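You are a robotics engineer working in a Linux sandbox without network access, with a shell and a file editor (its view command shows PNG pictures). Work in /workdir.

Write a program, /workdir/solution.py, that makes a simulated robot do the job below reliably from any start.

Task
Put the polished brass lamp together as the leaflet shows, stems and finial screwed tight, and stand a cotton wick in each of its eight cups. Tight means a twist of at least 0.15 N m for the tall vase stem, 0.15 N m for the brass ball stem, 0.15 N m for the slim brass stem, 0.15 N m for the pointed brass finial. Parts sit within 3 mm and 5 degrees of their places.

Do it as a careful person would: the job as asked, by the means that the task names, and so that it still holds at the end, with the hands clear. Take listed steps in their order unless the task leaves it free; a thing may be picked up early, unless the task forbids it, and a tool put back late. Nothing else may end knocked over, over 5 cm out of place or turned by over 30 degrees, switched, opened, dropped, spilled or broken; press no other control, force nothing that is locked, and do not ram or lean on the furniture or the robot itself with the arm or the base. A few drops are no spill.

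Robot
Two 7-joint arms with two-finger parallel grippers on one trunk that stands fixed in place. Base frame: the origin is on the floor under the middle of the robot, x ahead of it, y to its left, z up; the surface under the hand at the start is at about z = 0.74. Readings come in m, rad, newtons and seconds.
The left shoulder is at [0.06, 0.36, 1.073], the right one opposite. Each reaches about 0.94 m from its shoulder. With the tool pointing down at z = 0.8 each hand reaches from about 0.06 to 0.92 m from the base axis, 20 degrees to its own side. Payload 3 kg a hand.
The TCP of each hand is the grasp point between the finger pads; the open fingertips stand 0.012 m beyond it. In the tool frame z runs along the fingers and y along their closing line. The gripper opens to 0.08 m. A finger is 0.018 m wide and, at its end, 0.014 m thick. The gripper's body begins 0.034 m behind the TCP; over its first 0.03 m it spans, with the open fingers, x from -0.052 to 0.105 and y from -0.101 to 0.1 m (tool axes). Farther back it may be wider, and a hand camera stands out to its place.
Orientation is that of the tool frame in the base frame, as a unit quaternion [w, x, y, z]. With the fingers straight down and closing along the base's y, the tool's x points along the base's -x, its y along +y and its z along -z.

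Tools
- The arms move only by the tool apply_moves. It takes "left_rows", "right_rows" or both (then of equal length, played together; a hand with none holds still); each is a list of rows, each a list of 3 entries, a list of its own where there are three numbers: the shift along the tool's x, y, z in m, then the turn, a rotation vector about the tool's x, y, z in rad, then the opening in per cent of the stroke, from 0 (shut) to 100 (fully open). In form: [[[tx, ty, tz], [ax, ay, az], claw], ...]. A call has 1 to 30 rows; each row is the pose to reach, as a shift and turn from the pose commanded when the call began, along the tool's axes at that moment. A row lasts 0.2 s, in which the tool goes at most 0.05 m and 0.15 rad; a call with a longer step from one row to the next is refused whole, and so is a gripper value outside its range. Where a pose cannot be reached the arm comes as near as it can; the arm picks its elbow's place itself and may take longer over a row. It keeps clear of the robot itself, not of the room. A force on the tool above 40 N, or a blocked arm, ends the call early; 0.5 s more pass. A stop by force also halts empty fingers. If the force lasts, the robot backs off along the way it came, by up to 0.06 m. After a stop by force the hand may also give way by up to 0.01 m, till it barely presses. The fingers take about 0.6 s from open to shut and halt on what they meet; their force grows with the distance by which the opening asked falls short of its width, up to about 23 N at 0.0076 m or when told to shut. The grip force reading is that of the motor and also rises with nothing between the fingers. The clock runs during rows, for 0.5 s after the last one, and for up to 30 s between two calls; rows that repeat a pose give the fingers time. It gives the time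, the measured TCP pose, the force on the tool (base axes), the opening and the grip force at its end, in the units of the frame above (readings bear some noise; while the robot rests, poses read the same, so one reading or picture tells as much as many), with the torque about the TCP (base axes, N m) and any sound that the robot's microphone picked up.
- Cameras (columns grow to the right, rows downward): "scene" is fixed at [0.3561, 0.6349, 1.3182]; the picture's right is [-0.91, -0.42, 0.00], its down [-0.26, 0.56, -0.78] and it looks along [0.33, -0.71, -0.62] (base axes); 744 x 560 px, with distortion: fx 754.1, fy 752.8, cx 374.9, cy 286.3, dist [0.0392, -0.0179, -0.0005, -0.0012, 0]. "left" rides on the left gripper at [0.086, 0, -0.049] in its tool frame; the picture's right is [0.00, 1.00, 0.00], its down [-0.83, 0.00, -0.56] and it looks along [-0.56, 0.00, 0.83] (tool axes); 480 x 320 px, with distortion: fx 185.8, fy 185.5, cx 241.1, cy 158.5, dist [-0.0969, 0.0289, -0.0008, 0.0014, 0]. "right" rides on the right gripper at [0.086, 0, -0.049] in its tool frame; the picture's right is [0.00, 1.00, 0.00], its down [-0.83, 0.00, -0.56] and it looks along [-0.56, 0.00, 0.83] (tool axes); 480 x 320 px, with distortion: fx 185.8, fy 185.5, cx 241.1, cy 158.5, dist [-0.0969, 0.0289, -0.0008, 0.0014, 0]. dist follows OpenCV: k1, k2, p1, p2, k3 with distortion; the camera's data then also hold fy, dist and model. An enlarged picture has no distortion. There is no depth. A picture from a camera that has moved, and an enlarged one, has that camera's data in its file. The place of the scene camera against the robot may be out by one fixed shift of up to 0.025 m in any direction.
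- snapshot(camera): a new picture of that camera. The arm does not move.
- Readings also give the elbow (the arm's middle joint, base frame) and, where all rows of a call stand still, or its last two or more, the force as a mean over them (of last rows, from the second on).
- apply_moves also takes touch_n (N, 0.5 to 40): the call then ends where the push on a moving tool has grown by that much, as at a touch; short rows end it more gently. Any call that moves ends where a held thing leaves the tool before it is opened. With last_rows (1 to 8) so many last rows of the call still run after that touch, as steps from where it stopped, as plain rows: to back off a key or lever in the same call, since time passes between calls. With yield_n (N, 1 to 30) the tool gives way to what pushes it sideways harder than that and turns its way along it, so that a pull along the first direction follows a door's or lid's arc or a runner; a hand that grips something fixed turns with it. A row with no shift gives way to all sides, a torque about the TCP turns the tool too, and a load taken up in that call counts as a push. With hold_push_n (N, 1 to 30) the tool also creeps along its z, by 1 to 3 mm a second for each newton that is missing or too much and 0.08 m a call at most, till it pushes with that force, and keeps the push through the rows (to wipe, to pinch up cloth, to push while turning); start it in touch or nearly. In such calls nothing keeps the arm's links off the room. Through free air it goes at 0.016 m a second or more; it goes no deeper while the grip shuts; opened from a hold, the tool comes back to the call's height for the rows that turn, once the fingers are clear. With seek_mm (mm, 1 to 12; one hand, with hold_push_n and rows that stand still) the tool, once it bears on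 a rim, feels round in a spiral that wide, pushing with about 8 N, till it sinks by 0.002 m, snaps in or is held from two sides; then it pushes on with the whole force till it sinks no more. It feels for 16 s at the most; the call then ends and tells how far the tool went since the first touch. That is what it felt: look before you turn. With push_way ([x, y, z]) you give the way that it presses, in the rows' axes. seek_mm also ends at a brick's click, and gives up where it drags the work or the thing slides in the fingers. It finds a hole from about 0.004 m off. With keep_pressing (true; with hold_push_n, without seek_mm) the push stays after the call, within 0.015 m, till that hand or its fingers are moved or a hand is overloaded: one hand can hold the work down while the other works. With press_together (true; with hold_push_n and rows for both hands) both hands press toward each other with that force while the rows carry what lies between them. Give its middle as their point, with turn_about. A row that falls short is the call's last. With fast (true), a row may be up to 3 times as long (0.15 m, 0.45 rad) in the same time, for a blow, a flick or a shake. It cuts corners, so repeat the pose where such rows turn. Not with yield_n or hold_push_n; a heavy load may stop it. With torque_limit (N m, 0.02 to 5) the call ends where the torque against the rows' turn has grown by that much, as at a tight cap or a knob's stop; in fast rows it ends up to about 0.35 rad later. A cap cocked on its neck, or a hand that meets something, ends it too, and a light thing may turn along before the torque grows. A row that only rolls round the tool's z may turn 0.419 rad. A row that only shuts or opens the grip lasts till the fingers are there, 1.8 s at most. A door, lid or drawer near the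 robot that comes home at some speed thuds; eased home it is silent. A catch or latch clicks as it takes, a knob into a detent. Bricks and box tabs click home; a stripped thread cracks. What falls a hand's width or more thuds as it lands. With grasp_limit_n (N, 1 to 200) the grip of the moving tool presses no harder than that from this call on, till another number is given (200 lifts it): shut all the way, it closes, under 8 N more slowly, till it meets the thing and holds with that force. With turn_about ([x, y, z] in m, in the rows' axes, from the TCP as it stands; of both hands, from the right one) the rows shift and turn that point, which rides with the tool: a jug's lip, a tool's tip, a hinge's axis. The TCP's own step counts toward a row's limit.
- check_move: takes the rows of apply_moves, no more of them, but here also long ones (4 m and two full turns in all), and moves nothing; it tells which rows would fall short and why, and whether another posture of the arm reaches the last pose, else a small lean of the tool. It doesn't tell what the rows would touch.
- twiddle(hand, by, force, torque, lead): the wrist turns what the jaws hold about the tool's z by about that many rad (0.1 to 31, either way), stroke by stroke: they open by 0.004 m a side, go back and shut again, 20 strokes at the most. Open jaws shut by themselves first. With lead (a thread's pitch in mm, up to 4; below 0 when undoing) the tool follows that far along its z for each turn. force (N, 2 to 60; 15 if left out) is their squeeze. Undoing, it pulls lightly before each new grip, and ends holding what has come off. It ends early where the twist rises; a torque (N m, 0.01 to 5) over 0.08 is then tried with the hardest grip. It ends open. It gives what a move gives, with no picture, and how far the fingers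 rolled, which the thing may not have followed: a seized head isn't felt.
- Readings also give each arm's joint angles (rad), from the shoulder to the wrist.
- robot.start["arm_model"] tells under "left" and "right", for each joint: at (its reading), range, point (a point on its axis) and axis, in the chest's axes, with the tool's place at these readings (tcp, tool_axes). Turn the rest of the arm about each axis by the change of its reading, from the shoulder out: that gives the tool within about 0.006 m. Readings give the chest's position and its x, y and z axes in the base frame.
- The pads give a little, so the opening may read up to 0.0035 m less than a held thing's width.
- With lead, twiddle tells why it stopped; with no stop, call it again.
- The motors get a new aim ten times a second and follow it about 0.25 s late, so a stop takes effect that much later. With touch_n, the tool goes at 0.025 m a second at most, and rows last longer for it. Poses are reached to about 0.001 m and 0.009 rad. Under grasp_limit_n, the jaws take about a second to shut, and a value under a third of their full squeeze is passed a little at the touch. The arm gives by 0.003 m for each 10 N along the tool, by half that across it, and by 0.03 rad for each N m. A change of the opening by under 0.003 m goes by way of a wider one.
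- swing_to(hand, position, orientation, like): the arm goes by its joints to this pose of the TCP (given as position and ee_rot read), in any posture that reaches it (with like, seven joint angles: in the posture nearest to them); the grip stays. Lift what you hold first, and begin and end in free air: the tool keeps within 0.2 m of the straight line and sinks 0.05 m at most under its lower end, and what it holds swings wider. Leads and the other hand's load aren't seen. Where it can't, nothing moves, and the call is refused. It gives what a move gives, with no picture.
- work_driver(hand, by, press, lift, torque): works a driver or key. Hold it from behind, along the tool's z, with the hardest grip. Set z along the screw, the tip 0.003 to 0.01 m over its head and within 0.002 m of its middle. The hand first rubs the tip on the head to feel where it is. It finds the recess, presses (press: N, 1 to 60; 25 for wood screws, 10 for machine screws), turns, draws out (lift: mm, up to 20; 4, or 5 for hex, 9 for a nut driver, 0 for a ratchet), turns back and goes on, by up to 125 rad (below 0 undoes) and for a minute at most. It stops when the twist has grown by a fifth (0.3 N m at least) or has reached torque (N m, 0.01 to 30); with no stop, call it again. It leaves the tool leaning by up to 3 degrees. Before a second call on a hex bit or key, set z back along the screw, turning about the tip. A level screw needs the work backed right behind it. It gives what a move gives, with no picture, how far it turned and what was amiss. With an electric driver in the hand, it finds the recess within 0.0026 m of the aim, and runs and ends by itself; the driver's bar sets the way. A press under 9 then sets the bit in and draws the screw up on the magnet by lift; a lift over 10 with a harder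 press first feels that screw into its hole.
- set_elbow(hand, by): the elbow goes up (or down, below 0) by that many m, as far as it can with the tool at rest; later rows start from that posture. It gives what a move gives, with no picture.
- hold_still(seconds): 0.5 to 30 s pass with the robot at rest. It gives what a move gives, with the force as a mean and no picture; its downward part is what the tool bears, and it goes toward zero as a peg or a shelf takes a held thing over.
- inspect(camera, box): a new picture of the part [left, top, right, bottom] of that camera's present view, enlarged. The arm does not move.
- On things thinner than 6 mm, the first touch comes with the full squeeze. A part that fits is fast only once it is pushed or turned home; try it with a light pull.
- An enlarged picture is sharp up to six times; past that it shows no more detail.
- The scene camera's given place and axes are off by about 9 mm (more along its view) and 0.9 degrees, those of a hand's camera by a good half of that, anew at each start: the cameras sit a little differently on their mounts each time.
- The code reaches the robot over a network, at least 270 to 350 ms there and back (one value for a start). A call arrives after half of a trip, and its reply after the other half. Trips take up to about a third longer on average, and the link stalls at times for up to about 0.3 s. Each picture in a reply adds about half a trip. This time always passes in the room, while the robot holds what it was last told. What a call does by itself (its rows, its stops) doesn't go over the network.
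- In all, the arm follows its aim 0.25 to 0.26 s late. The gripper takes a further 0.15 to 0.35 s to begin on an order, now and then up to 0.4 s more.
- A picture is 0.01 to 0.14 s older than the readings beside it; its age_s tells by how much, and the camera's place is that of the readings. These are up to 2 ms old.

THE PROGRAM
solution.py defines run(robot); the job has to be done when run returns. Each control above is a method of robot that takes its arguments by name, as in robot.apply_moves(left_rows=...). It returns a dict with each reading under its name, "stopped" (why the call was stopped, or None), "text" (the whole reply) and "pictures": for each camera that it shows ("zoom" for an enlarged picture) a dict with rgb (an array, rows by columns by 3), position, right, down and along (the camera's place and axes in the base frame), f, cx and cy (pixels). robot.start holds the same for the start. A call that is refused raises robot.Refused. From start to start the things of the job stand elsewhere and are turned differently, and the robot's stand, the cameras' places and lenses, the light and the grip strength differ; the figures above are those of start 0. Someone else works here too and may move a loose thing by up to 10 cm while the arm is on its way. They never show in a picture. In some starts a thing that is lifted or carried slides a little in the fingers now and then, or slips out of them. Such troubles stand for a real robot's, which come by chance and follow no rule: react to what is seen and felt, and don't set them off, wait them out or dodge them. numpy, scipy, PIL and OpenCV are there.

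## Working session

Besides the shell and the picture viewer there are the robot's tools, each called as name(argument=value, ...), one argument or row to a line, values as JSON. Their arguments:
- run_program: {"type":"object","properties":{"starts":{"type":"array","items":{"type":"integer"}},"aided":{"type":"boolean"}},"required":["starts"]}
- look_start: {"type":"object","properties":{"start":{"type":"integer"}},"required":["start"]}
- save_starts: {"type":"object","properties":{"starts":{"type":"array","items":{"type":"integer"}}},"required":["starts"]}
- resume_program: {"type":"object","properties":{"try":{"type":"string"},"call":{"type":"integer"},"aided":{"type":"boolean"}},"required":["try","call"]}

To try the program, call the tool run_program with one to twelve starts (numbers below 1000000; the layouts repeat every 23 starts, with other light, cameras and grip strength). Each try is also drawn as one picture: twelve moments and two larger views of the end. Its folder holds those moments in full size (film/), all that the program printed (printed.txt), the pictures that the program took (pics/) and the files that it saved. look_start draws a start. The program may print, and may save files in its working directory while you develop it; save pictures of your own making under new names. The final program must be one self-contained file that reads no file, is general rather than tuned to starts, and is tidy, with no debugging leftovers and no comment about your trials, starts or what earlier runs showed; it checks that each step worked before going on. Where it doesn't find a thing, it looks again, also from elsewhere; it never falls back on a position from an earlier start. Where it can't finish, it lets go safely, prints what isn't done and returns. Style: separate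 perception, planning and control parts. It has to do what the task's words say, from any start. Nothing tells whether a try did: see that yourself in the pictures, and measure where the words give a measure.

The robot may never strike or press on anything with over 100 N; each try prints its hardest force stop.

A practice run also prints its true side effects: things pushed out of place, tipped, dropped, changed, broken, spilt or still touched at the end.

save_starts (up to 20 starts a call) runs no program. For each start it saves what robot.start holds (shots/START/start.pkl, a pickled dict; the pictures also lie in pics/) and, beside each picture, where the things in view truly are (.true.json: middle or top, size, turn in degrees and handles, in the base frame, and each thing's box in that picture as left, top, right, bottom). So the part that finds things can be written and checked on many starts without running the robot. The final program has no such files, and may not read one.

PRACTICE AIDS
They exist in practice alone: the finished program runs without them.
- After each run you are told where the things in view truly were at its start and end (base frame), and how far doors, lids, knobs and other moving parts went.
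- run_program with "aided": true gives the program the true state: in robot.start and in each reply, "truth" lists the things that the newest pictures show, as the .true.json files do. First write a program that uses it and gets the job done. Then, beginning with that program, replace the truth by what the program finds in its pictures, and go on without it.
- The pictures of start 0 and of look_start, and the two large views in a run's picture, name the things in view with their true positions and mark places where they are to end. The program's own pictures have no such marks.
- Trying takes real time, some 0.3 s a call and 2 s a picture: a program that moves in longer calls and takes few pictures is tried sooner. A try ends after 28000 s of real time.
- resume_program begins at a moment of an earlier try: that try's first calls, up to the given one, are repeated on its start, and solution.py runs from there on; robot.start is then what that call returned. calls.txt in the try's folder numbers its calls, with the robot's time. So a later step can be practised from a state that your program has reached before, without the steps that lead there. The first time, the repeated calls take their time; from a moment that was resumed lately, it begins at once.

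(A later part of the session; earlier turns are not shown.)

```bash
cd /workdir; cat src/d_find.py
```

```text
@dataclass
class Fingers:
    """The fingers and the palm of a gripper, as far as they hide things from its camera."""

    tool: Pose
    opening: float
    margin: float = 2.5 * MM

    def hides(self, points, eye):
        half = self.opening / 2
        boxes = [((-0.035, -0.1, -0.07), (0.024, 0.1, -0.036))]
        for side in (-1, 1):
            boxes.append(((-0.009, side * half, -0.012), (0.009, side * (half + 0.014), 0.012)))
            boxes.append(((-0.011, side * (half + 0.002), -0.04), (0.011, side * (half + 0.026), -0.01)))
        origin = self.tool.inward(eye)
        ways = self.tool.inward(points) - origin
        inverse = 1 / np.where(abs(ways) < 1e-9, 1e-9, ways)
        hidden = np.zeros(points.shape[:-1], bool)
        for corners in boxes:
            low = (np.min(corners, 0) - self.margin - origin) * inverse
            high = (np.max(corners, 0) + self.margin - origin) * inverse
            enter, leave = np.minimum(low, high).max(-1), np.maximum(low, high).min(-1)
            hidden |= (enter < leave) & (enter < 1) & (leave > 0)
        return hidden


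class Cover:
    """Things that hide the table in one picture."""

    def __init__(self, view, things):
        self.view = view
        mask = np.zeros(view.size[::-1], np.uint8)
        for thing in things:
            mask |= thing.model.silhouette(view)
        self.mask = cv2.dilate(mask, np.ones((3, 3), np.uint8))

    def hides(self, points, _eye):
        return sample(self.mask, self.view.project(points)) > 0


@dataclass(eq=False)
class Thing:
    """A part, and where it was last seen."""

    part: Part
    pose: Pose

    @property
    def model(self):
        return Model(self.part.solids, self.pose)

    @property
    def middle(self):
        return self.pose.outward(UP * self.part.height / 2)

    @property
    def ends(self):
        return self.pose.outward(np.outer((0, self.part.height), UP))

    @property
    def fallen(self):
        return self.pose.tilt > 0.3

    def floor_of(self, cup):
        return self.pose.outward(self.part.cups[cup])


AREA = np.array([[0.24, -0.70], [1.12, 0.70]])
CELL = 5 * MM


def area_grid(cell, height):
    """Points over the whole work area, one to a cell."""
    x, y = np.meshgrid(*(np.arange(low, high, cell) for low, high in AREA.T), indexing="ij")
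    return np.dstack([x, y, np.full_like(x, height)])


def vote(views, images, points):
    """Average what the pictures hold at these points. Steep and near views count most."""
    total, weight = np.zeros(points.shape[:-1]), np.full(points.shape[:-1], 1e-6)
    for view, image in zip(views, images):
        rays = view.pose.at - points
        share = view.shows(points) * unit(rays)[..., 2] ** 2
        total += share * sample(image, view.project(points))
        weight += share
    return total / np.maximum(weight, 0.6)


def match_silhouette(model, view, reach):
    """Slide a model's silhouette over the picture's brass. Gives how well it fits (up to 1) and the level shift there."""
    shape = model.silhouette(view)
    left, top, width, height = cv2.boundingRect(shape)
    if width < 3 or height < 3:
        return 0.0, np.zeros(3)
    scale = view.scale(model.pose.at)
    band, slack = int(max(3, 0.007 * scale)), int(max(1, reach * scale))
    border = band + slack
    shape = np.pad(shape[top:top + height, left:left + width], band)
    near = cv2.dilate(shape, cv2.getStructuringElement(cv2.MORPH_ELLIPSE, (2 * band + 1,) * 2)) - shape
    window = np.pad(view.brass, border, mode="edge")[top:top + height + 2 * border, left:left + width + 2 * border]
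    common, stray = (cv2.matchTemplate(window, t.astype(np.float32), cv2.TM_CCORR) for t in (shape, near))
    overlap = common / (shape.sum() + stray)
    row, column = np.unravel_index(overlap.argmax(), overlap.shape)
    middle = model.pose.outward(np.mean([solid.at + UP * solid.height * 0.3 for solid in model.solids], axis=0))
    found = view.onto_level(view.project(middle) + (column - slack, row - slack), middle[2])
    return float(overlap.max()), found - middle


def postures(part, spot, fallen):
    """The poses that a part may have on this spot: a dish in all its turns, and lying down if it may have fallen."""
    yaws = np.linspace(0, 2 * np.pi / len(part.cups), 9)[:-1] if part.cups else [0.0]
    poses = [upright(*spot, yaw) for yaw in yaws]
    if fallen and part.balance:
        poses += [part.lying(spot, heading, 1.68) for heading in np.arange(16) * np.pi / 8]
    return poses


def best_match(part, poses, views, reach):
    """Match a brass part to pictures, near each of these poses. Gives the best fit and the pose that goes with it."""
    results = []
    for pose in poses:
        overlaps, shifts = zip(*(match_silhouette(Model(part.solids, pose), view, reach) for view in views))
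        results.append((np.mean(overlaps), pose.shifted(np.median(shifts, axis=0))))
    return max(results, key=lambda result: result[0])


def clearest(views, point, count, border=18):
    """The views that show this point largest."""
    around = point + np.array([[0, 0, 0], [0, 0, 0.05], [0.02, 0, 0], [-0.02, 0, 0], [0, 0.02, 0], [0, -0.02, 0]])
    showing = [view for view in views if view.shows(around, border).all()]
    return sorted(showing, key=lambda view: np.linalg.norm(view.pose.at - point))[:count]


def brass_spots(views):
    """Places on the table where the pictures agree that something of brass stands, and the areas there."""
    cell = 4 * MM
    grid = area_grid(cell, TABLE_Z + 8 * MM)
    agreed = vote(views, [view.brass for view in views], grid)
    labels, count = ndimage.label(ndimage.binary_opening(agreed > 0.72, np.ones((3, 3))))
    spots = [on_table(grid[labels == label].mean(0)) for label in range(1, count + 1)]
    return list(zip(spots, np.bincount(labels.ravel())[1:] * cell ** 2))


def guess_brass(views, parts, fallen=False):
    """For each brass spot, list the things that it may be, each with how well it fits, the best first."""
    guesses = []
    for spot, area in brass_spots(views):
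        chosen, options = clearest(views, spot, 5), []
        for part in parts:
            if chosen and 0.2 < area / (np.pi * part.solids[0].radius ** 2) < (8 if fallen else 4):
                poses = postures(part, spot, fallen)
                matches = [best_match(part, group, chosen, 0.025) for group in ([poses] if part.cups else zip(poses))]
                options += [(overlap, Thing(part, pose)) for overlap, pose in matches]
        options = sorted((option for option in options if option[0] > 0.35), key=lambda option: -option[0])
        if options:
            guesses.append(options)
    return guesses


def share_out(guesses, least):
    """Give each part to one spot at most, so that all fit best together. Gives the fits and the things."""
    parts = list(dict.fromkeys(thing.part for options in guesses for _, thing in options))
    scores, things = np.zeros((len(guesses), len(parts))), {}
    for i, options in enumerate(guesses):
        for score, thing in sorted(options, key=lambda option: option[0]):
            pair = i, parts.index(thing.part)
            scores[pair], things[pair] = score, thing
    return [(scores[pair], things[pair]) for pair in zip(*linear_sum_assignment(-scores)) if scores[pair] > least]


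def slide_edges(model, view, reach, others=()):
    """Slide a model's limb over the picture's edges. Gives the level shift at which they match best."""
    points, normals, limb = model.edges(view, others)
    if limb.sum() < 10:
        return np.zeros(3)
    every = 1 + limb.sum() // 120
    points, normals = model.pose.outward(points[limb][::every]), normals[limb][::every]
    middle = points.mean(0)
    shrink = min(1.0, 1 / (0.8 * MM * view.scale(middle)))
    features = cv2.resize(view.features, None, fx=shrink, fy=shrink, interpolation=cv2.INTER_AREA)
    slack = int(reach * view.scale(middle) * shrink) + 1
    slopes = np.pad(slopes_of(features), [(slack + 1,) * 2] * 2 + [(0, 0)] * 2)
    corners = ((view.project(points) + 0.5) * shrink + 1).astype(int)
    score = sum(squareness(slopes[row:row + 2 * slack + 1, column:column + 2 * slack + 1], normal, 0.02)
                for (column, row), normal in zip(corners, normals.astype(np.float32)))
    row, column = np.unravel_index(cv2.GaussianBlur(score, (0, 0), 1).argmax(), score.shape)
    return view.onto_level(view.project(middle) + np.array([column - slack, row - slack]) / shrink, middle[2]) - middle


def looks_right(model, part, view, others=()):
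    """The share of a part's surface in view that has the colour of its kind, brass or cotton."""
    rows, columns = np.nonzero(cv2.erode(model.silhouette(view), np.ones((5, 5), np.uint8)))
    every = 1 + len(rows) // 300
    pixels = np.c_[columns[::every], rows[::every]].astype(float)
    if len(pixels) < 5:
        return 0.0
    depth = np.linalg.norm(model.pose.outward(UP * part.height / 2) - view.pose.at)
    points = view.pose.at + view.rays(pixels) * depth
    seen = view.shows(points)
    for other in others:
        seen &= ~other.hides(points, view.pose.at)
    brass = sample(view.brass, pixels[seen])
    if part is WICK:
        paleness = view.colours().min(-1)
        pale = sample(paleness, pixels[seen]) > min(0.9 * np.quantile(paleness, 0.3), 50)
        return float(((1 - brass) * pale).sum() / max(seen.sum(), 5))
    return float(brass.sum() / max(seen.sum(), 5))


def locate(thing, view, reach, others=()):
    """Find a thing that is within reach of its pose. Gives its pose and how well the picture bears it out."""
    part = thing.part
    starts = [thing.pose, thing.pose.shifted(slide_edges(thing.model, view, reach, others))]
    if part is not WICK:
        turned = postures(part, thing.pose.at, False)
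        if thing.fallen:
            turned = [nudged(thing.pose, np.r_[0, 0, 0, UP * yaw], part.balance) for yaw in np.arange(-3, 4) * 0.1]
        starts.append(best_match(part, turned, [view], reach)[1])
    results = []
    for start in starts:
        pose, support = fit(Model(part.solids, start), [view], SLIDING, 2.5 * MM, others, part.balance)
        colour = looks_right(Model(part.solids, pose), part, view, others)
        results.append((pose, support * min(1.0, colour / 0.6)))
    return max(results, key=lambda result: result[1])


def triangulate(thing, views, others=()):
    """Fit a thing to pictures from several places, with its height free, and its tilt too if it has fallen."""
    ray = thing.middle - views[-1].pose.at
    tilts = (0.0, -0.2, 0.2) if thing.fallen else (0.0,)
    results = []
    for rise, tilt in itertools.product((0.0, -4 * MM, 4 * MM), tilts):
        step = np.r_[ray * rise / ray[2], unit(np.cross(UP, thing.pose.axes[:, 2])) * tilt]
        start = Model(thing.part.solids, nudged(thing.pose, step, thing.part.balance))
        results.append(fit(start, views, TUMBLING if thing.fallen else STANDING, 2 * MM, others, thing.part.balance))
        if results[-1][1] > 0.85:
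            break
    pose = max(results, key=lambda result: result[1])[0]
    rise = pose.at[2] - thing.pose.at[2]
    return pose.shifted(-ray * rise / ray[2]) if abs(rise) < 2 * MM and not thing.fallen else pose


def cup_floor(dish, cup, view, others=()):
    """Where a picture shows the middle of a cup's floor."""
    pose, support = fit(Model((dish.part.solids[1 + cup],), dish.pose), [view], SLIDING[:2] * 0.3, 2 * MM, others)
    return replace(dish, pose=pose if support > 0.4 else dish.pose).floor_of(cup)


def lean_of(thing, view, others=()):
    """How far a picture shows a thing to lean."""
    return fit(thing.model, [view], TUMBLING[[0, 1, 3, 4]], 2 * MM, others, thing.part.balance)[0].tilt


def recognise(thing, view, others=()):
    """Tell how surely an enlarged picture shows this thing about where it is thought to be, and where it is."""
    pose, support = locate(thing, view, 0.012, others)
    if thing.part is not WICK:
        support *= 0.5 + 0.8 * Trace(view, Model(thing.part.solids, pose), MM, others).detail(pose)
    return support, Thing(thing.part, pose)


def covered(place, things):
    """Tell whether one of these things stands on this place of the table."""
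    return any(apart(place, thing.pose.at) < thing.part.solids[0].radius + 6 * MM
               for thing in things if thing.pose.at[2] < TABLE_Z + 0.02)


def refit_held(thing, tool, view, loose=False):
    """Fit a part that may have slid or swung between the fingers. Gives its pose and the support now and before.

    A loose hold, on a thin end, may let it lean any way.
    """
    x, y, z = tool.axes.T
    still = np.zeros(3)
    freedom = [[*x * 1.5 * MM, *still], [*z * 2 * MM, *still], [*y * 0.3 * MM, *still], [*still, *y * 0.08],
               [*still, *x * (0.1 if loose else 0.015)], [*still, *z * 0.05]]
    pivot = np.clip(thing.pose.inward(tool.at)[2], 0, thing.part.height)
    before = Trace(view, thing.model, MM).support(thing.pose)
    best = fit(thing.model, [view], freedom, 2.5 * MM, pivot=pivot)
    steps = [np.r_[z * slide, y * swing + x * lean] for slide in (0, 5 * MM, 0.01, 0.016)
             for swing in (0, -0.15, 0.15, -0.35, 0.35, -0.6, 0.6) for lean in ((0, -0.3, 0.3) if loose else (0,))]
    for step in steps[1:]:
        if best[1] < (0.85 if thing.part is WICK else 0.55):
            start = Model(thing.part.solids, nudged(thing.pose, step, pivot))
            best = max(best, fit(start, [view], freedom, 2.5 * MM, pivot=pivot), key=lambda result: result[1])
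    return *best, before


def pale_spots(dish, view, others):
    """Places in a dish where a picture shows a patch that is pale and not brass, the largest first."""
    inside = cv2.erode(dish.model.silhouette(view), np.ones((3, 3), np.uint8)) > Cover(view, others).mask
    paleness = view.colours(1).min(-1)
    pale = inside & (view.brass < 0.3) & (paleness > np.quantile(paleness[inside], 0.6) if inside.any() else False)
    labels = ndimage.label(ndimage.binary_opening(pale, np.ones((3, 3))))[0]
    areas = np.bincount(labels.ravel())[1:] / view.scale(dish.pose.at) ** 2
    spots = []
    for label in np.argsort(-areas)[:3]:
        if areas[label] > (8 * MM) ** 2:
            pixel = np.argwhere(labels == label + 1).mean(0)[::-1]
            spots.append(view.onto_level(pixel, dish.pose.at[2] + 0.022) - UP * 0.01)
    return spots


def bright_table(views):
    """For each cell of the work area, the share of pictures in which it is much brighter than the table."""
    grid = area_grid(CELL, TABLE_Z)
    middle = grid[20:120, 60:220].reshape(-1, 3)
    images = []
    for view in views:
        grey = view.colours(1).mean(2)
        table = sample(grey, view.project(middle[view.shows(middle)]))
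        images.append((grey > 1.8 * np.quantile(table if len(table) else grey, 0.35) + 10).astype(np.float32))
    return vote(views, images, grid)
```

```bash
cd /workdir; cat src/e_calib.py src/f_stereo.py src/h_arm.py src/i_space.py
```

```text
def calibrate(sightings):
    """Adjust the cameras' mounts and the things' poses till all pictures agree.

    Sightings are pairs of a view and a brass thing in it that stands on the table.
    """
    traces = []
    for view, thing in sightings:
        pose, support = locate(thing, view, 0.02)
        pose, support = fit(Model(thing.part.solids, pose), [view], STANDING, 2 * MM)
        if support > 0.3:
            if thing.part.cups:
                slip = wrap(pose.yaw - thing.pose.yaw, 2 * np.pi / len(thing.part.cups))
                pose = upright(*pose.at, thing.pose.yaw + slip)
            traces.append((Trace(view, Model(thing.part.solids, pose), MM), thing))
    if not traces:
        raise Trouble("no brass part could be made out")
    cameras = list(dict.fromkeys(trace.view.camera for trace, _ in traces))
    things = list(dict.fromkeys(thing for _, thing in traces))
    priors = np.r_[np.tile([0.006] * 3 + [0.012] * 3, len(cameras)), np.tile([0.02, 0.02, 0.2], len(things))]

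    for width in np.array([10, 4, 1.5, 0.8, 0.5, 0.4, 0.3]) * MM:
        if width < MM:
            traces = [(Trace(trace.view, thing.model, 2.5 * width), thing) for trace, thing in traces]
        mounts, poses = [camera.mount for camera in cameras], [thing.pose for thing in things]

        def misses(values, mounts=mounts, poses=poses, traces=traces):
            for camera, mount, step in zip(cameras, mounts, values[:6 * len(cameras)].reshape(-1, 6)):
                camera.mount = mount @ Pose(step[:3], turn(step[3:]))
            for thing, pose, (x, y, yaw) in zip(things, poses, values[6 * len(cameras):].reshape(-1, 3)):
                thing.pose = nudged(pose, np.array([x, y, 0, 0, 0, yaw * bool(thing.part.cups)]))
            return np.concatenate([trace.misses(thing.pose) for trace, thing in traces])

        weights = np.concatenate([trace.clear * np.where(trace.limb, 1, 0.5) * 40 / max(len(trace.points), 40)
                                  for trace, _ in traces])
        widths = np.concatenate([np.full(len(trace.points), max(width, 0.8 / trace.scale)) for trace, _ in traces])
        misses(solve(misses, weights, widths, priors))
    for camera in cameras:
        camera.margin = 2.5 * MM

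class Plain:
    """A whole picture made grey and free of distortion, for matching with others."""

    WINDOW = (5, 5)

    def __init__(self, view):
        self.pose = view.pose
        self.size = tuple(int(n) for n in view.size)
        focal = 0.92 * view.focal[0]
        self.matrix = np.array([[focal, 0, self.size[0] / 2], [0, focal, self.size[1] / 2], [0, 0, 1]])
        columns, rows = np.meshgrid(np.arange(self.size[0]), np.arange(self.size[1]))
        local = np.dstack([columns, rows, np.ones_like(rows)]) @ np.linalg.inv(self.matrix).T
        self.rays = (local @ self.pose.axes.T).astype(np.float32)
        self.grey = sample(np.log(view.colours(0.6).mean(2) + 30), view.pixels(local))
        self.usable = view.shows(self.pose.outward(local)).astype(np.uint8)
        self.usable = cv2.erode(self.usable, np.ones(self.WINDOW, np.uint8), borderValue=0)
        self.grey -= cv2.GaussianBlur(self.grey, (0, 0), 4)
        self.mean = cv2.blur(self.grey, self.WINDOW)
        self.spread = np.sqrt(np.maximum(cv2.blur(self.grey ** 2, self.WINDOW) - self.mean ** 2, 0))

    def likeness(self, other, height, chosen):
        """How alike the two pictures are at the chosen pixels, if these lie at this height. Also where that is known."""
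        shift = np.outer(self.pose.at - other.pose.at, UP) / (height - self.pose.at[2])
        warp = other.matrix @ other.pose.axes.T @ (np.eye(3) + shift) @ self.pose.axes @ np.linalg.inv(self.matrix)
        grey = cv2.warpPerspective(other.grey, warp, self.size, flags=cv2.INTER_LINEAR | cv2.WARP_INVERSE_MAP)
        known = cv2.warpPerspective(other.usable, warp, self.size, flags=cv2.INTER_NEAREST | cv2.WARP_INVERSE_MAP)
        mean, square, product = (cv2.blur(image, self.WINDOW).ravel()[chosen]
                                 for image in (grey, grey * grey, grey * self.grey))
        spread = np.sqrt(np.maximum(square - mean ** 2, 0) + 1e-4)
        likeness = (product - mean * self.mean.ravel()[chosen]) / (spread * self.spread.ravel()[chosen])
        return np.maximum(likeness, 0), known.ravel()[chosen]

    def points(self, others):
        """Sweep a level plane upward and place each edge of the picture where the others match it best."""
        rays = self.rays.reshape(-1, 3)
        edges = cv2.Canny(np.clip(128 + 200 * self.grey, 0, 255).astype(np.uint8), 25, 50, L2gradient=True)
        chosen = np.flatnonzero(((edges > 0) & (self.spread > 0.025) & (self.usable > 0)).ravel() & (rays[:, 2] < -0.2))
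        depth = self.pose.at[2] - TABLE_Z
        heights = self.pose.at[2] - np.geomspace(depth + 0.015, 0.11, 70)
        scores = np.zeros((len(heights), len(chosen)), np.float32)
        for row, height in zip(scores, heights):
            likeness, known = np.array([self.likeness(other, height, chosen) for other in others]).swapaxes(0, 1)
            row[:] = ((likeness * known).sum(0) + 0.3) / (known.sum(0) + 0.8) * (known.sum(0) >= 2)
        best = scores[1:-1].argmax(0) + 1
        below, peak, above = (scores[best + step, np.arange(len(chosen))] for step in (-1, 0, 1))
        fraction = np.clip(0.5 * (above - below) / np.maximum(2 * peak - below - above, 1e-6), -0.5, 0.5)
        found = np.interp(best + fraction, np.arange(len(heights)), heights)
        elsewhere = abs(heights[:, None] - heights[best]) > 0.015
        sure = peak > np.maximum(0.6, (scores * elsewhere).max(0) + 0.06)
        rays = rays[chosen[sure]]
        return self.pose.at + rays * ((found[sure] - self.pose.at[2]) / rays[:, 2])[:, None]


def stereo_points(views):
    """Points on the edges of all that stands on the table, kept where several pictures agree on them."""
    plains = [Plain(view) for view in views]
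    clouds = []
    for plain in plains:
        def unlikeness(other, plain=plain):
            span = np.linalg.norm(other.pose.at - plain.pose.at)
            return span + 0.15 * np.linalg.norm(other.pose.axes[:, 2] - plain.pose.axes[:, 2]) + (span < 0.03)

        cloud = plain.points(sorted(plains, key=unlikeness)[:5])
        clouds.append(cloud[((cloud[:, :2] > AREA[0]) & (cloud[:, :2] < AREA[1])).all(1)])
    points = np.concatenate(clouds)
    agreed = sum(np.isfinite(cKDTree(cloud).query(points, k=[2], distance_upper_bound=5 * MM)[0][:, 0])
                 for cloud in clouds)
    return points[agreed >= 3]


@dataclass
class Board:
    """A leaflet that leans on its stand. The pose is on its lower edge, with y up its face and z out of it."""

    pose: Pose
    width: float
    length: float = 0.32

    def holds(self, points):
        """Tell which points lie on it or behind it."""
        local = self.pose.inward(points)
        return (abs(local[..., 0]) < self.width / 2 + 0.012) & (local[..., 2] < 0.012)

    def hides(self, points, eye):
        points, eye = self.pose.inward(points), self.pose.inward(eye)
        crossing = points + (eye - points) * points[..., 2:] / np.minimum(points[..., 2:] - eye[2], -1e-9)
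        return (points[..., 2] < 0) & (abs(crossing[..., 0]) < self.width / 2) & (crossing[..., 1] < self.length)

    def distance(self, points):
        """How far these points are from it, with all that is behind it taken as solid."""
        local = self.pose.inward(points)
        over = points[..., 2] - TABLE_Z - self.length * self.pose.axes[2, 1]
        ahead, aside = np.maximum(local[..., 2], over), abs(local[..., 0]) - self.width / 2
        return np.hypot(np.maximum(ahead, 0), np.maximum(aside, 0)) + np.minimum(np.maximum(ahead, aside), 0)


def find_boards(points):
    """Leaflets that lean on their stands."""
    boards = []
    chance = np.random.default_rng(0)
    points = points[points[:, 2] > TABLE_Z + 0.025]
    while len(points) > 300:
        trios = points[cKDTree(points).query(points[chance.integers(len(points), size=600)], k=300)[1]]
        trios = trios[np.arange(600)[:, None], chance.integers(100, 300, size=(600, 3))]
        normals = unit(np.cross(trios[:, 1] - trios[:, 0], trios[:, 2] - trios[:, 0]))
        normals *= np.sign(normals[:, 2:])
        counts = [(abs((points - trio[0]) @ normal) < 3 * MM).sum() * (0.25 < normal[2] < 0.75)
                  for trio, normal in zip(trios, normals)]
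        middle, normal = trios[np.argmax(counts), 0], normals[np.argmax(counts)]
        for width in (4 * MM, 3 * MM, 3 * MM, 2.5 * MM):
            across = unit(np.cross(UP, normal))
            near = points[abs((points - middle) @ normal) < width]
            places = np.sort(near @ across)
            run = max(np.split(places, np.flatnonzero(np.diff(places) > 0.06) + 1), key=len)
            near = near[(near @ across >= run[0]) & (near @ across <= run[-1])]
            if len(near) < 300:
                return boards
            middle = near.mean(0)
            normal = np.linalg.svd(near - middle, full_matrices=False)[2][2]
            normal *= np.sign(normal[2])
        low, high = np.quantile((near - middle) @ across, [0.002, 0.998])
        slope = np.cross(normal, across)
        if high - low < 0.12 or not 0.25 < normal[2] < 0.75 or np.ptp(near @ slope) < 0.05:
            return boards
        foot = middle + across * (low + high) / 2 + slope * (TABLE_Z - middle[2]) / slope[2]
        boards.append(Board(Pose(foot, np.c_[across, slope, normal]), high - low + 4 * MM))
        points = points[~boards[-1].holds(points)]
    return boards


def rate_wick(views, spot):
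    """Tell how well the pictures show a wick's limb near this spot, on the table or just above it, and where."""
    shifts = np.array(list(itertools.product(range(-4, 5, 2), range(-4, 5, 2), (0, 4)))) * MM
    ratings = []
    for view in clearest(views, spot, 6, 8):
        points, normals, limb = Model(WICK.solids, Pose(spot)).edges(view, gap=1.5)
        if limb.sum() > 8:
            slopes = sample(view.slopes, view.project(spot + points[limb] + shifts[:, None]))
            ratings.append(squareness(slopes.reshape(len(shifts), -1, 2, 2), normals[limb], 0.01).mean(1))
    if not ratings:
        return 0.0, spot
    rating = np.sort(ratings, axis=0)[len(ratings) // 3:].mean(0)
    return rating.max(), spot + shifts[rating.argmax()]


def wick_spots(views, allowed, least):
    """Places where a wick seems to be, the likeliest first. Seen from above, a wick is a small round edge."""
    cell, reach = 2.4 * MM, 4
    grid = area_grid(cell, TABLE_Z + 0.009)
    total, weight = np.zeros((2, *grid.shape[:2]))
    for view in views:
        steepness = unit(view.pose.at - grid)[..., 2]
        rows, columns = np.nonzero(steepness > 0.78)
        window = np.s_[rows.min():rows.max(), columns.min():columns.max()]
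        slopes = slopes_of(sample(view.features, view.project(grid[window])))
        share = view.shows(grid[window]) * (steepness[window] > 0.78) * steepness[window] ** 4
        for angle in np.arange(6) * np.pi / 6:
            normal = np.array([np.cos(angle), np.sin(angle)], np.float32)
            edge, step = squareness(slopes, normal, 0.008), np.round(reach * normal[::-1]).astype(int)
            total[window] += share * (np.roll(edge, step, (0, 1)) + np.roll(edge, -step, (0, 1))) / 12
        weight[window] += share
    score = total / np.maximum(weight, 0.5)
    peaks = np.argwhere((score == ndimage.maximum_filter(score, 9)) & (score > 0.25))
    spots = [on_table(grid[i, j]) for i, j in peaks[np.argsort(-score[tuple(peaks.T)])]]
    rated = [rate_wick(views, spot) for spot in itertools.islice(filter(allowed, spots), 24)]
    return [spot for rating, spot in sorted(rated, key=lambda pair: -pair[0]) if rating > least]


def surest_wicks(results, known):
    """Pick the wicks from examined spots, the surest first, each at a place of its own."""
    wicks = list(known)
    for support, thing in sorted((option for options in results for option in options), key=lambda option: -option[0]):
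        if support > 0.58 and all(np.linalg.norm(thing.middle - other.middle) > 0.017 for other in wicks):
            wicks.append(thing)
    return wicks[len(known):]


# --------------------------------------------------------------------------
# Planning
# --------------------------------------------------------------------------

FULL_OPENING = 0.08
MAX_ROWS = 30
FINGERS_DOWN = np.diag([-1.0, 1.0, -1.0])
EYE = np.array([0.086, 0.0, -0.049])


def hand_axes(yaw, pitch=0.0, roll=0.0):
    """Tool axes. At no yaw the camera is on the robot's side. A pitch above 0 lowers the camera, a roll one finger."""
    return turn(UP * yaw) @ turn([roll, 0, 0]) @ turn([0, -pitch, 0]) @ FINGERS_DOWN


def stacked(poses):
    return np.array([pose.at for pose in poses]), np.array([pose.axes for pose in poses])


def ball_box(corner, opposite, radius, slack):
    """Fill a box (mm) with balls. Each row is a centre, a radius and the room that the ball wants round it."""
    spans = []
    for low, high in zip(np.minimum(corner, opposite), np.maximum(corner, opposite)):
        inner = max(high - low - 2 * radius, 0)
        spans.append((low + high) / 2 + np.linspace(-inner / 2, inner / 2, int(np.ceil(inner / radius / 1.2)) + 1))
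    return np.array([(*centre, radius, slack) for centre in itertools.product(*spans)]) * MM


@cache
def finger_balls(opening):
    half = opening / 2 / MM
    boxes = [ball_box((-9, side * half, -10), (9, side * (half + 14), 12), 6, 2) for side in (-1, 1)]
    boxes += [ball_box((-11, side * (half + 2), -38), (11, side * (half + 26), -10), 10, 2) for side in (-1, 1)]
    return np.concatenate(boxes)


def load_balls(part, held):
    """Balls round a part that the hand holds at this pose."""
    radius = min(part.radius, 0.02)
    ring = [(part.radius - radius) * np.array([np.cos(angle), np.sin(angle), 0])
            for angle in np.linspace(0, 2 * np.pi, 1 + int(np.ceil((part.radius - radius) / 0.004)))]
    centres = np.array([point + UP * height for point in ring for height in np.arange(0.008, part.height, 0.02)])
    return np.c_[held.outward(centres), np.full((len(centres), 2), (radius, 0.0))]


GRIPPER_BALLS = np.concatenate([
    ball_box((-22, -101, -56), (22, 101, -34.5), 11, 4),
    ball_box((-31, -103, -122), (31, 103, -45), 31, 4),
    ball_box((-53, -19, -88), (-28, 19, -45), 10, 4),
    ball_box((95, 0, -67), (95, 0, -67), 25, 4),
    ball_box((68, 0, -79), (68, 0, -79), 9, 4),
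    ball_box((52, 0, -87), (52, 0, -87), 9, 4),
    ball_box((-42, -98, -168), (42, -40, -112), 28, 5),
    ball_box((0, 0, -310), (0, 0, -100), 48, 6)])


class Arm:
    """The geometry of one arm: what it reaches, and where its links then lie."""

    UPPER, FORE = 0.3266, 0.3928
    FOREARM = np.array([(share, aside, 0.057, 0.01) for share in (0.0, 0.15, 0.3, 0.45) for aside in (-0.065, 0, 0.065)]
                       + [(share, 0, 0.075, 0.01) for share in (0.6, 0.8, 1.0)])

    def __init__(self, side):
        self.side = side
        self.sign = 1 if side == "left" else -1
        self.shoulder = np.array([0.06, 0.36 * self.sign, 1.073])
        self.rest = Pose(np.array([0.38, 0.44 * self.sign, 1.1]), hand_axes(0))

    def joints(self, at, axes):
        """Where the wrist and the elbow are for these tool poses, with the elbow up, and how far the wrist is bent."""
        along = axes[:, :, 2]
        flange = at - 0.207 * along
        forearm = unit(flange - self.shoulder)
        lateral = unit(np.cross(UP, forearm))
        for _ in range(3):
            hinge = np.cross(forearm, along)
            hinge = unit(hinge * np.sign((hinge * lateral).sum(1, keepdims=True)) + 0.05 * lateral)
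            wrist = flange + 0.088 * unit(np.cross(hinge, along))
            span = np.linalg.norm(wrist - self.shoulder, axis=1, keepdims=True)
            way = (wrist - self.shoulder) / span
            out = np.clip((self.UPPER ** 2 - self.FORE ** 2 + span ** 2) / (2 * span), -self.UPPER, self.UPPER)
            elbow = self.shoulder + out * way + np.sqrt(self.UPPER ** 2 - out ** 2) * unit(UP - way * way[:, 2:])
            forearm = unit(wrist - elbow)
        bend = np.arctan2((np.cross(forearm, along) * hinge).sum(1), (forearm * along).sum(1))
        return wrist, elbow, hinge, bend

    def ease(self, poses):
        """How far within its limits the arm is at these tool poses, as a length. Below 0 is out of reach."""
        at, axes = stacked(poses)
        wrist, _, hinge, bend = self.joints(at, axes)
        span = np.linalg.norm(wrist - self.shoulder, axis=1)
        roll = np.arctan2((axes[:, :, 0] * hinge).sum(1), (axes[:, :, 1] * hinge).sum(1))
        roll = wrap(0.785 * self.sign - roll)
        return np.min([0.703 - span, span - 0.225, 0.1 * (2.7 - abs(roll)), 0.03 * (bend + 0.2),
                       at[:, 1] * self.sign + 0.18], axis=0)

    def link_balls(self, at, axes):
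        """Centres of balls along the forearm, for these tool poses."""
        wrist, elbow, hinge, _ = self.joints(at, axes)
        return wrist[:, None] + self.FOREARM[:, :1] * (elbow - wrist)[:, None] + self.FOREARM[:, 1:2] * hinge[:, None]

    def bearing(self, point):
        return np.arctan2(*(point - self.shoulder)[1::-1])

    def yaw_and_lean(self, pose):
        """Split a tool pose's turn into a yaw within the wrist's range and a lean."""
        level = Pose(pose.at, pose.axes @ FINGERS_DOWN)
        middle = self.bearing(pose.at) - 0.785 * self.sign
        yaw = middle + wrap(level.yaw - middle)
        return yaw, Rotation.from_matrix(turn(-UP * yaw) @ level.axes).as_rotvec()

    def between(self, start, goal, shares):
        """Poses at these shares of the way from one tool pose to another."""
        (yaw0, lean0), (yaw1, lean1) = self.yaw_and_lean(start), self.yaw_and_lean(goal)
        shares = np.reshape(shares, (-1, 1))
        axes = turn(UP * (yaw0 + shares * (yaw1 - yaw0))) @ turn(lean0 + shares * (lean1 - lean0)) @ FINGERS_DOWN
        return [Pose(*pair) for pair in zip(start.at + shares * (goal.at - start.at), axes)]

    def steps(self, start, goal, pace):
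        """How many rows a move takes."""
        (yaw0, lean0), (yaw1, lean1) = self.yaw_and_lean(start), self.yaw_and_lean(goal)
        swing, tip = abs(yaw1 - yaw0), np.linalg.norm(lean1 - lean0)
        angle = np.hypot(swing, tip + 0.4 * swing * max(np.linalg.norm(lean0), np.linalg.norm(lean1)))
        return int(np.ceil(max(np.linalg.norm(goal.at - start.at) / pace, angle / 0.135, 1)))

    def legs(self, start, goal, pace):
        """Rows for a straight move that eases in and out, as lists short enough for one call each."""
        count = self.steps(start, goal, pace)
        if count > MAX_ROWS - 6:
            middle = self.between(start, goal, 0.5)[0]
            return self.legs(start, middle, pace) + self.legs(middle, goal, pace)
        speeds = np.r_[0.5, np.ones(count - 1), 0.45, 0.15]
        return [self.between(start, goal, np.cumsum(speeds) / speeds.sum())]


FAR = 0.13


class NoWay(Trouble):
    """There is no free way to a pose."""


@cache
def envelope(part):
    """Distances from all that a part sweeps when it is spun, by height and radius, a millimetre to a cell."""
    free = np.ones((int((part.height + 2 * FAR) / MM), int((part.radius + FAR) / MM)), np.uint8)
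    for solid in part.solids:
        offset = np.hypot(*solid.at[:2])
        outline = np.r_[solid.outline, solid.outline * (-1, 1)] + (offset, solid.at[2] + FAR)
        if offset:
            outline = cv2.convexHull(np.r_[outline, outline + (SPOUT, 0)].astype(np.float32))[:, 0]
        cv2.fillPoly(free, [np.round(outline / MM).astype(np.int32)], 0)
    return (ndimage.distance_transform_edt(free) - ndimage.distance_transform_edt(1 - free)).astype(np.float32) * MM


def distance_from(things, points):
    """How far each point is from the nearest of these things, up to FAR."""
    nearest = np.full(points.shape[:-1], FAR)
    for thing in things:
        table = envelope(thing.part)
        near = ((points - thing.middle) ** 2).sum(-1) < (np.hypot(thing.part.radius, thing.part.height / 2) + FAR) ** 2
        if near.any():
            local = thing.pose.inward(points[near])
            rows = np.clip((local[:, 2] + FAR) / MM + 0.5, 0, len(table) - 1).astype(int)
            columns = np.minimum(np.hypot(local[:, 0], local[:, 1]) / MM + 0.5, table.shape[1] - 1).astype(int)
            nearest[near] = np.minimum(nearest[near], table[rows, columns])
    return nearest


class Clutter:
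    """All that stands on the table and is no part of the lamp: leaflets, and a map of heights for the rest."""

    TALLEST = 0.29

    def __init__(self, heights=None, rough=None, boards=()):
        self.heights = np.full(area_grid(CELL, 0).shape[:2], self.TALLEST) if heights is None else heights
        self.boards = boards
        self.open_table = ndimage.distance_transform_edt(self.heights == 0 if rough is None else ~rough) * CELL
        levels = np.arange(0, self.heights.max() + FAR, CELL)
        free = (levels > self.heights[..., None]) | (self.heights[..., None] == 0)
        self.field = ((ndimage.distance_transform_edt(free) - 0.5) * CELL).astype(np.float32)

    @classmethod
    def mapped(cls, points, brightness, things):
        """Make the map from points on edges, and from the table's brightness, which gives away flat things."""
        grid = area_grid(CELL, TABLE_Z)
        keep, bright = points[:, 2] > TABLE_Z + 4 * MM, brightness > 0.25
        for thing in things:
            keep &= ((apart(points, thing.pose.at) > thing.part.radius + 0.017)
                     | (points[:, 2] > TABLE_Z + thing.part.height + 0.022))
            if thing.part is not WICK:
                bright &= apart(grid, thing.pose.at) > thing.part.radius + 0.01
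        boards = find_boards(points[keep])
        for board in boards:
            keep &= ~board.holds(points)
        points = points[keep]
        points = points[cKDTree(points).query_ball_point(points, 0.012, return_length=True) >= 18]
        heights = np.zeros(grid.shape[:2])
        cells = np.minimum(np.round((points[:, :2] - AREA[0]) / CELL), np.array(heights.shape) - 1).astype(int)
        np.maximum.at(heights, tuple(cells.T), points[:, 2] - TABLE_Z)
        rough = (heights > 0) | ndimage.binary_opening(bright, np.ones((7, 7)))
        rough = ndimage.binary_fill_holes(ndimage.binary_closing(rough, iterations=3) | rough)
        for board in boards:
            rough |= board.distance(grid) < CELL / 2
        heights = ndimage.grey_closing(heights, size=(3, 3))
        return cls(heights * (heights > 0.016), rough, boards)

    def distance(self, points):
        cells = (points - (*AREA[0], TABLE_Z)) / CELL
        inside = np.clip(cells, 0, np.array(self.field.shape) - 1)
        within = ndimage.map_coordinates(self.field, inside.reshape(-1, 3).T, order=1).reshape(points.shape[:-1])
        return np.min([within + np.linalg.norm(cells - inside, axis=-1) * CELL]
                      + [board.distance(points) for board in self.boards], axis=0)

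    def bare_within(self, points):
        """How far from these points the table is bare."""
        cells = (points[..., :2] - AREA[0]) / CELL
        return ndimage.map_coordinates(self.open_table, cells.reshape(-1, 2).T, order=1).reshape(points.shape[:-1])


@dataclass
class Space:
    """What a hand has to keep clear of.

    Snug things are those that the fingers work on: they may come close. The give is how much of its usual room the
    hand may do without beside the clutter.
    """

    clutter: Clutter
    things: list
    snug: tuple = ()
    give: float = 0.0

    def distance(self, points):
        return np.minimum(self.clutter.distance(points) + self.give, distance_from(self.things, points))

    def room(self, arm, poses, opening, load=None):
        """The room to spare round the arm at each of these tool poses. Below 0 won't do."""
        at, axes = stacked(poses)
        fingers = finger_balls(round(opening, 3))
        balls = np.concatenate([GRIPPER_BALLS, fingers] + ([] if load is None else [load]))
        centres = np.concatenate([arm.link_balls(at, axes), at[:, None] + balls[:, :3] @ axes.swapaxes(1, 2)], axis=1)
        radii, slack = np.concatenate([arm.FOREARM[:, 2:], balls[:, 3:]]).T
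        room = (self.distance(centres) - radii - slack).min(1)
        body = len(arm.FOREARM) + len(GRIPPER_BALLS)
        above = centres[..., 2] - TABLE_Z - radii - slack
        near = np.minimum((distance_from(self.snug, centres[:, :body]) - radii[:body] - 0.5 * MM).min(1),
                          above[:, body:body + len(fingers)].min(1) + MM)
        return np.min([room, above[:, :body].min(1), np.where(near < 0, near, FAR)], axis=0)

    def sees(self, eye, thing):
        """How far the line of sight to a thing stays from all else."""
        line = np.linspace(thing.middle + unit(eye - thing.middle) * 0.015, eye, 60)
        others = [other for other in self.things if other is not thing]
        return float(replace(self, things=others).distance(line).min())

    def route(self, arm, start, goal, opening, load=None):
        """Tool poses that lead from one pose to another, short and with room to spare."""
        least = min(0.0, *self.room(arm, [start, goal], opening, load) - 3 * MM)
        tightest = min(0.0, *arm.ease([start, goal])) - 5 * MM
        nodes = [start, goal, arm.rest] + [end.shifted(UP * lift) for end in (start, goal) for lift in (0.06, 0.14, 0.26)]
        for pose in (start, goal, arm.between(start, goal, 0.5)[0]):
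            inward = unit(on_table(arm.rest.at) - on_table(pose.at))
            nodes += [Pose(on_table(pose.at) + inward * pull + UP * (height - TABLE_Z), pose.axes)
                      for pull in (0.08, 0.22) for height in (max(start.at[2], goal.at[2]), 1.06, 1.18)]
        usable = (arm.ease(nodes) >= tightest) & (self.room(arm, nodes, opening, load) >= least)
        nodes = list(itertools.compress(nodes, usable))
        at, axes = stacked(nodes)
        costs = (np.linalg.norm(at[:, None] - at, axis=-1) + 0.03 * np.linalg.norm(axes[:, None] - axes, axis=(2, 3))
                 + 0.04)
        checked = set()
        while True:
            total, before = dijkstra(costs, indices=0, return_predecessors=True)
            if total[1] == np.inf:
                raise NoWay(f"the {arm.side} arm finds no free way")
            path = [1]
            while path[0]:
                path.insert(0, before[path[0]])
            legs = [leg for leg in itertools.pairwise(path) if leg not in checked]
            if not legs:
                return [nodes[i] for i in path[1:]]
            for one, other in legs:
                checked.add((one, other))
                poses = arm.between(nodes[one], nodes[other],
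                                    np.linspace(0, 1, arm.steps(nodes[one], nodes[other], 0.015) + 1))
                room = self.room(arm, poses, opening, load) if arm.ease(poses).min() >= tightest else np.array([-1.0])
                straight_up = apart(at[one], at[other]) < MM and np.allclose(axes[one], axes[other])
                costs[one, other] += (np.inf if room.min() < least else
                                      0.0 if straight_up else 20 * max(0.025 - room.min(), 0))
```

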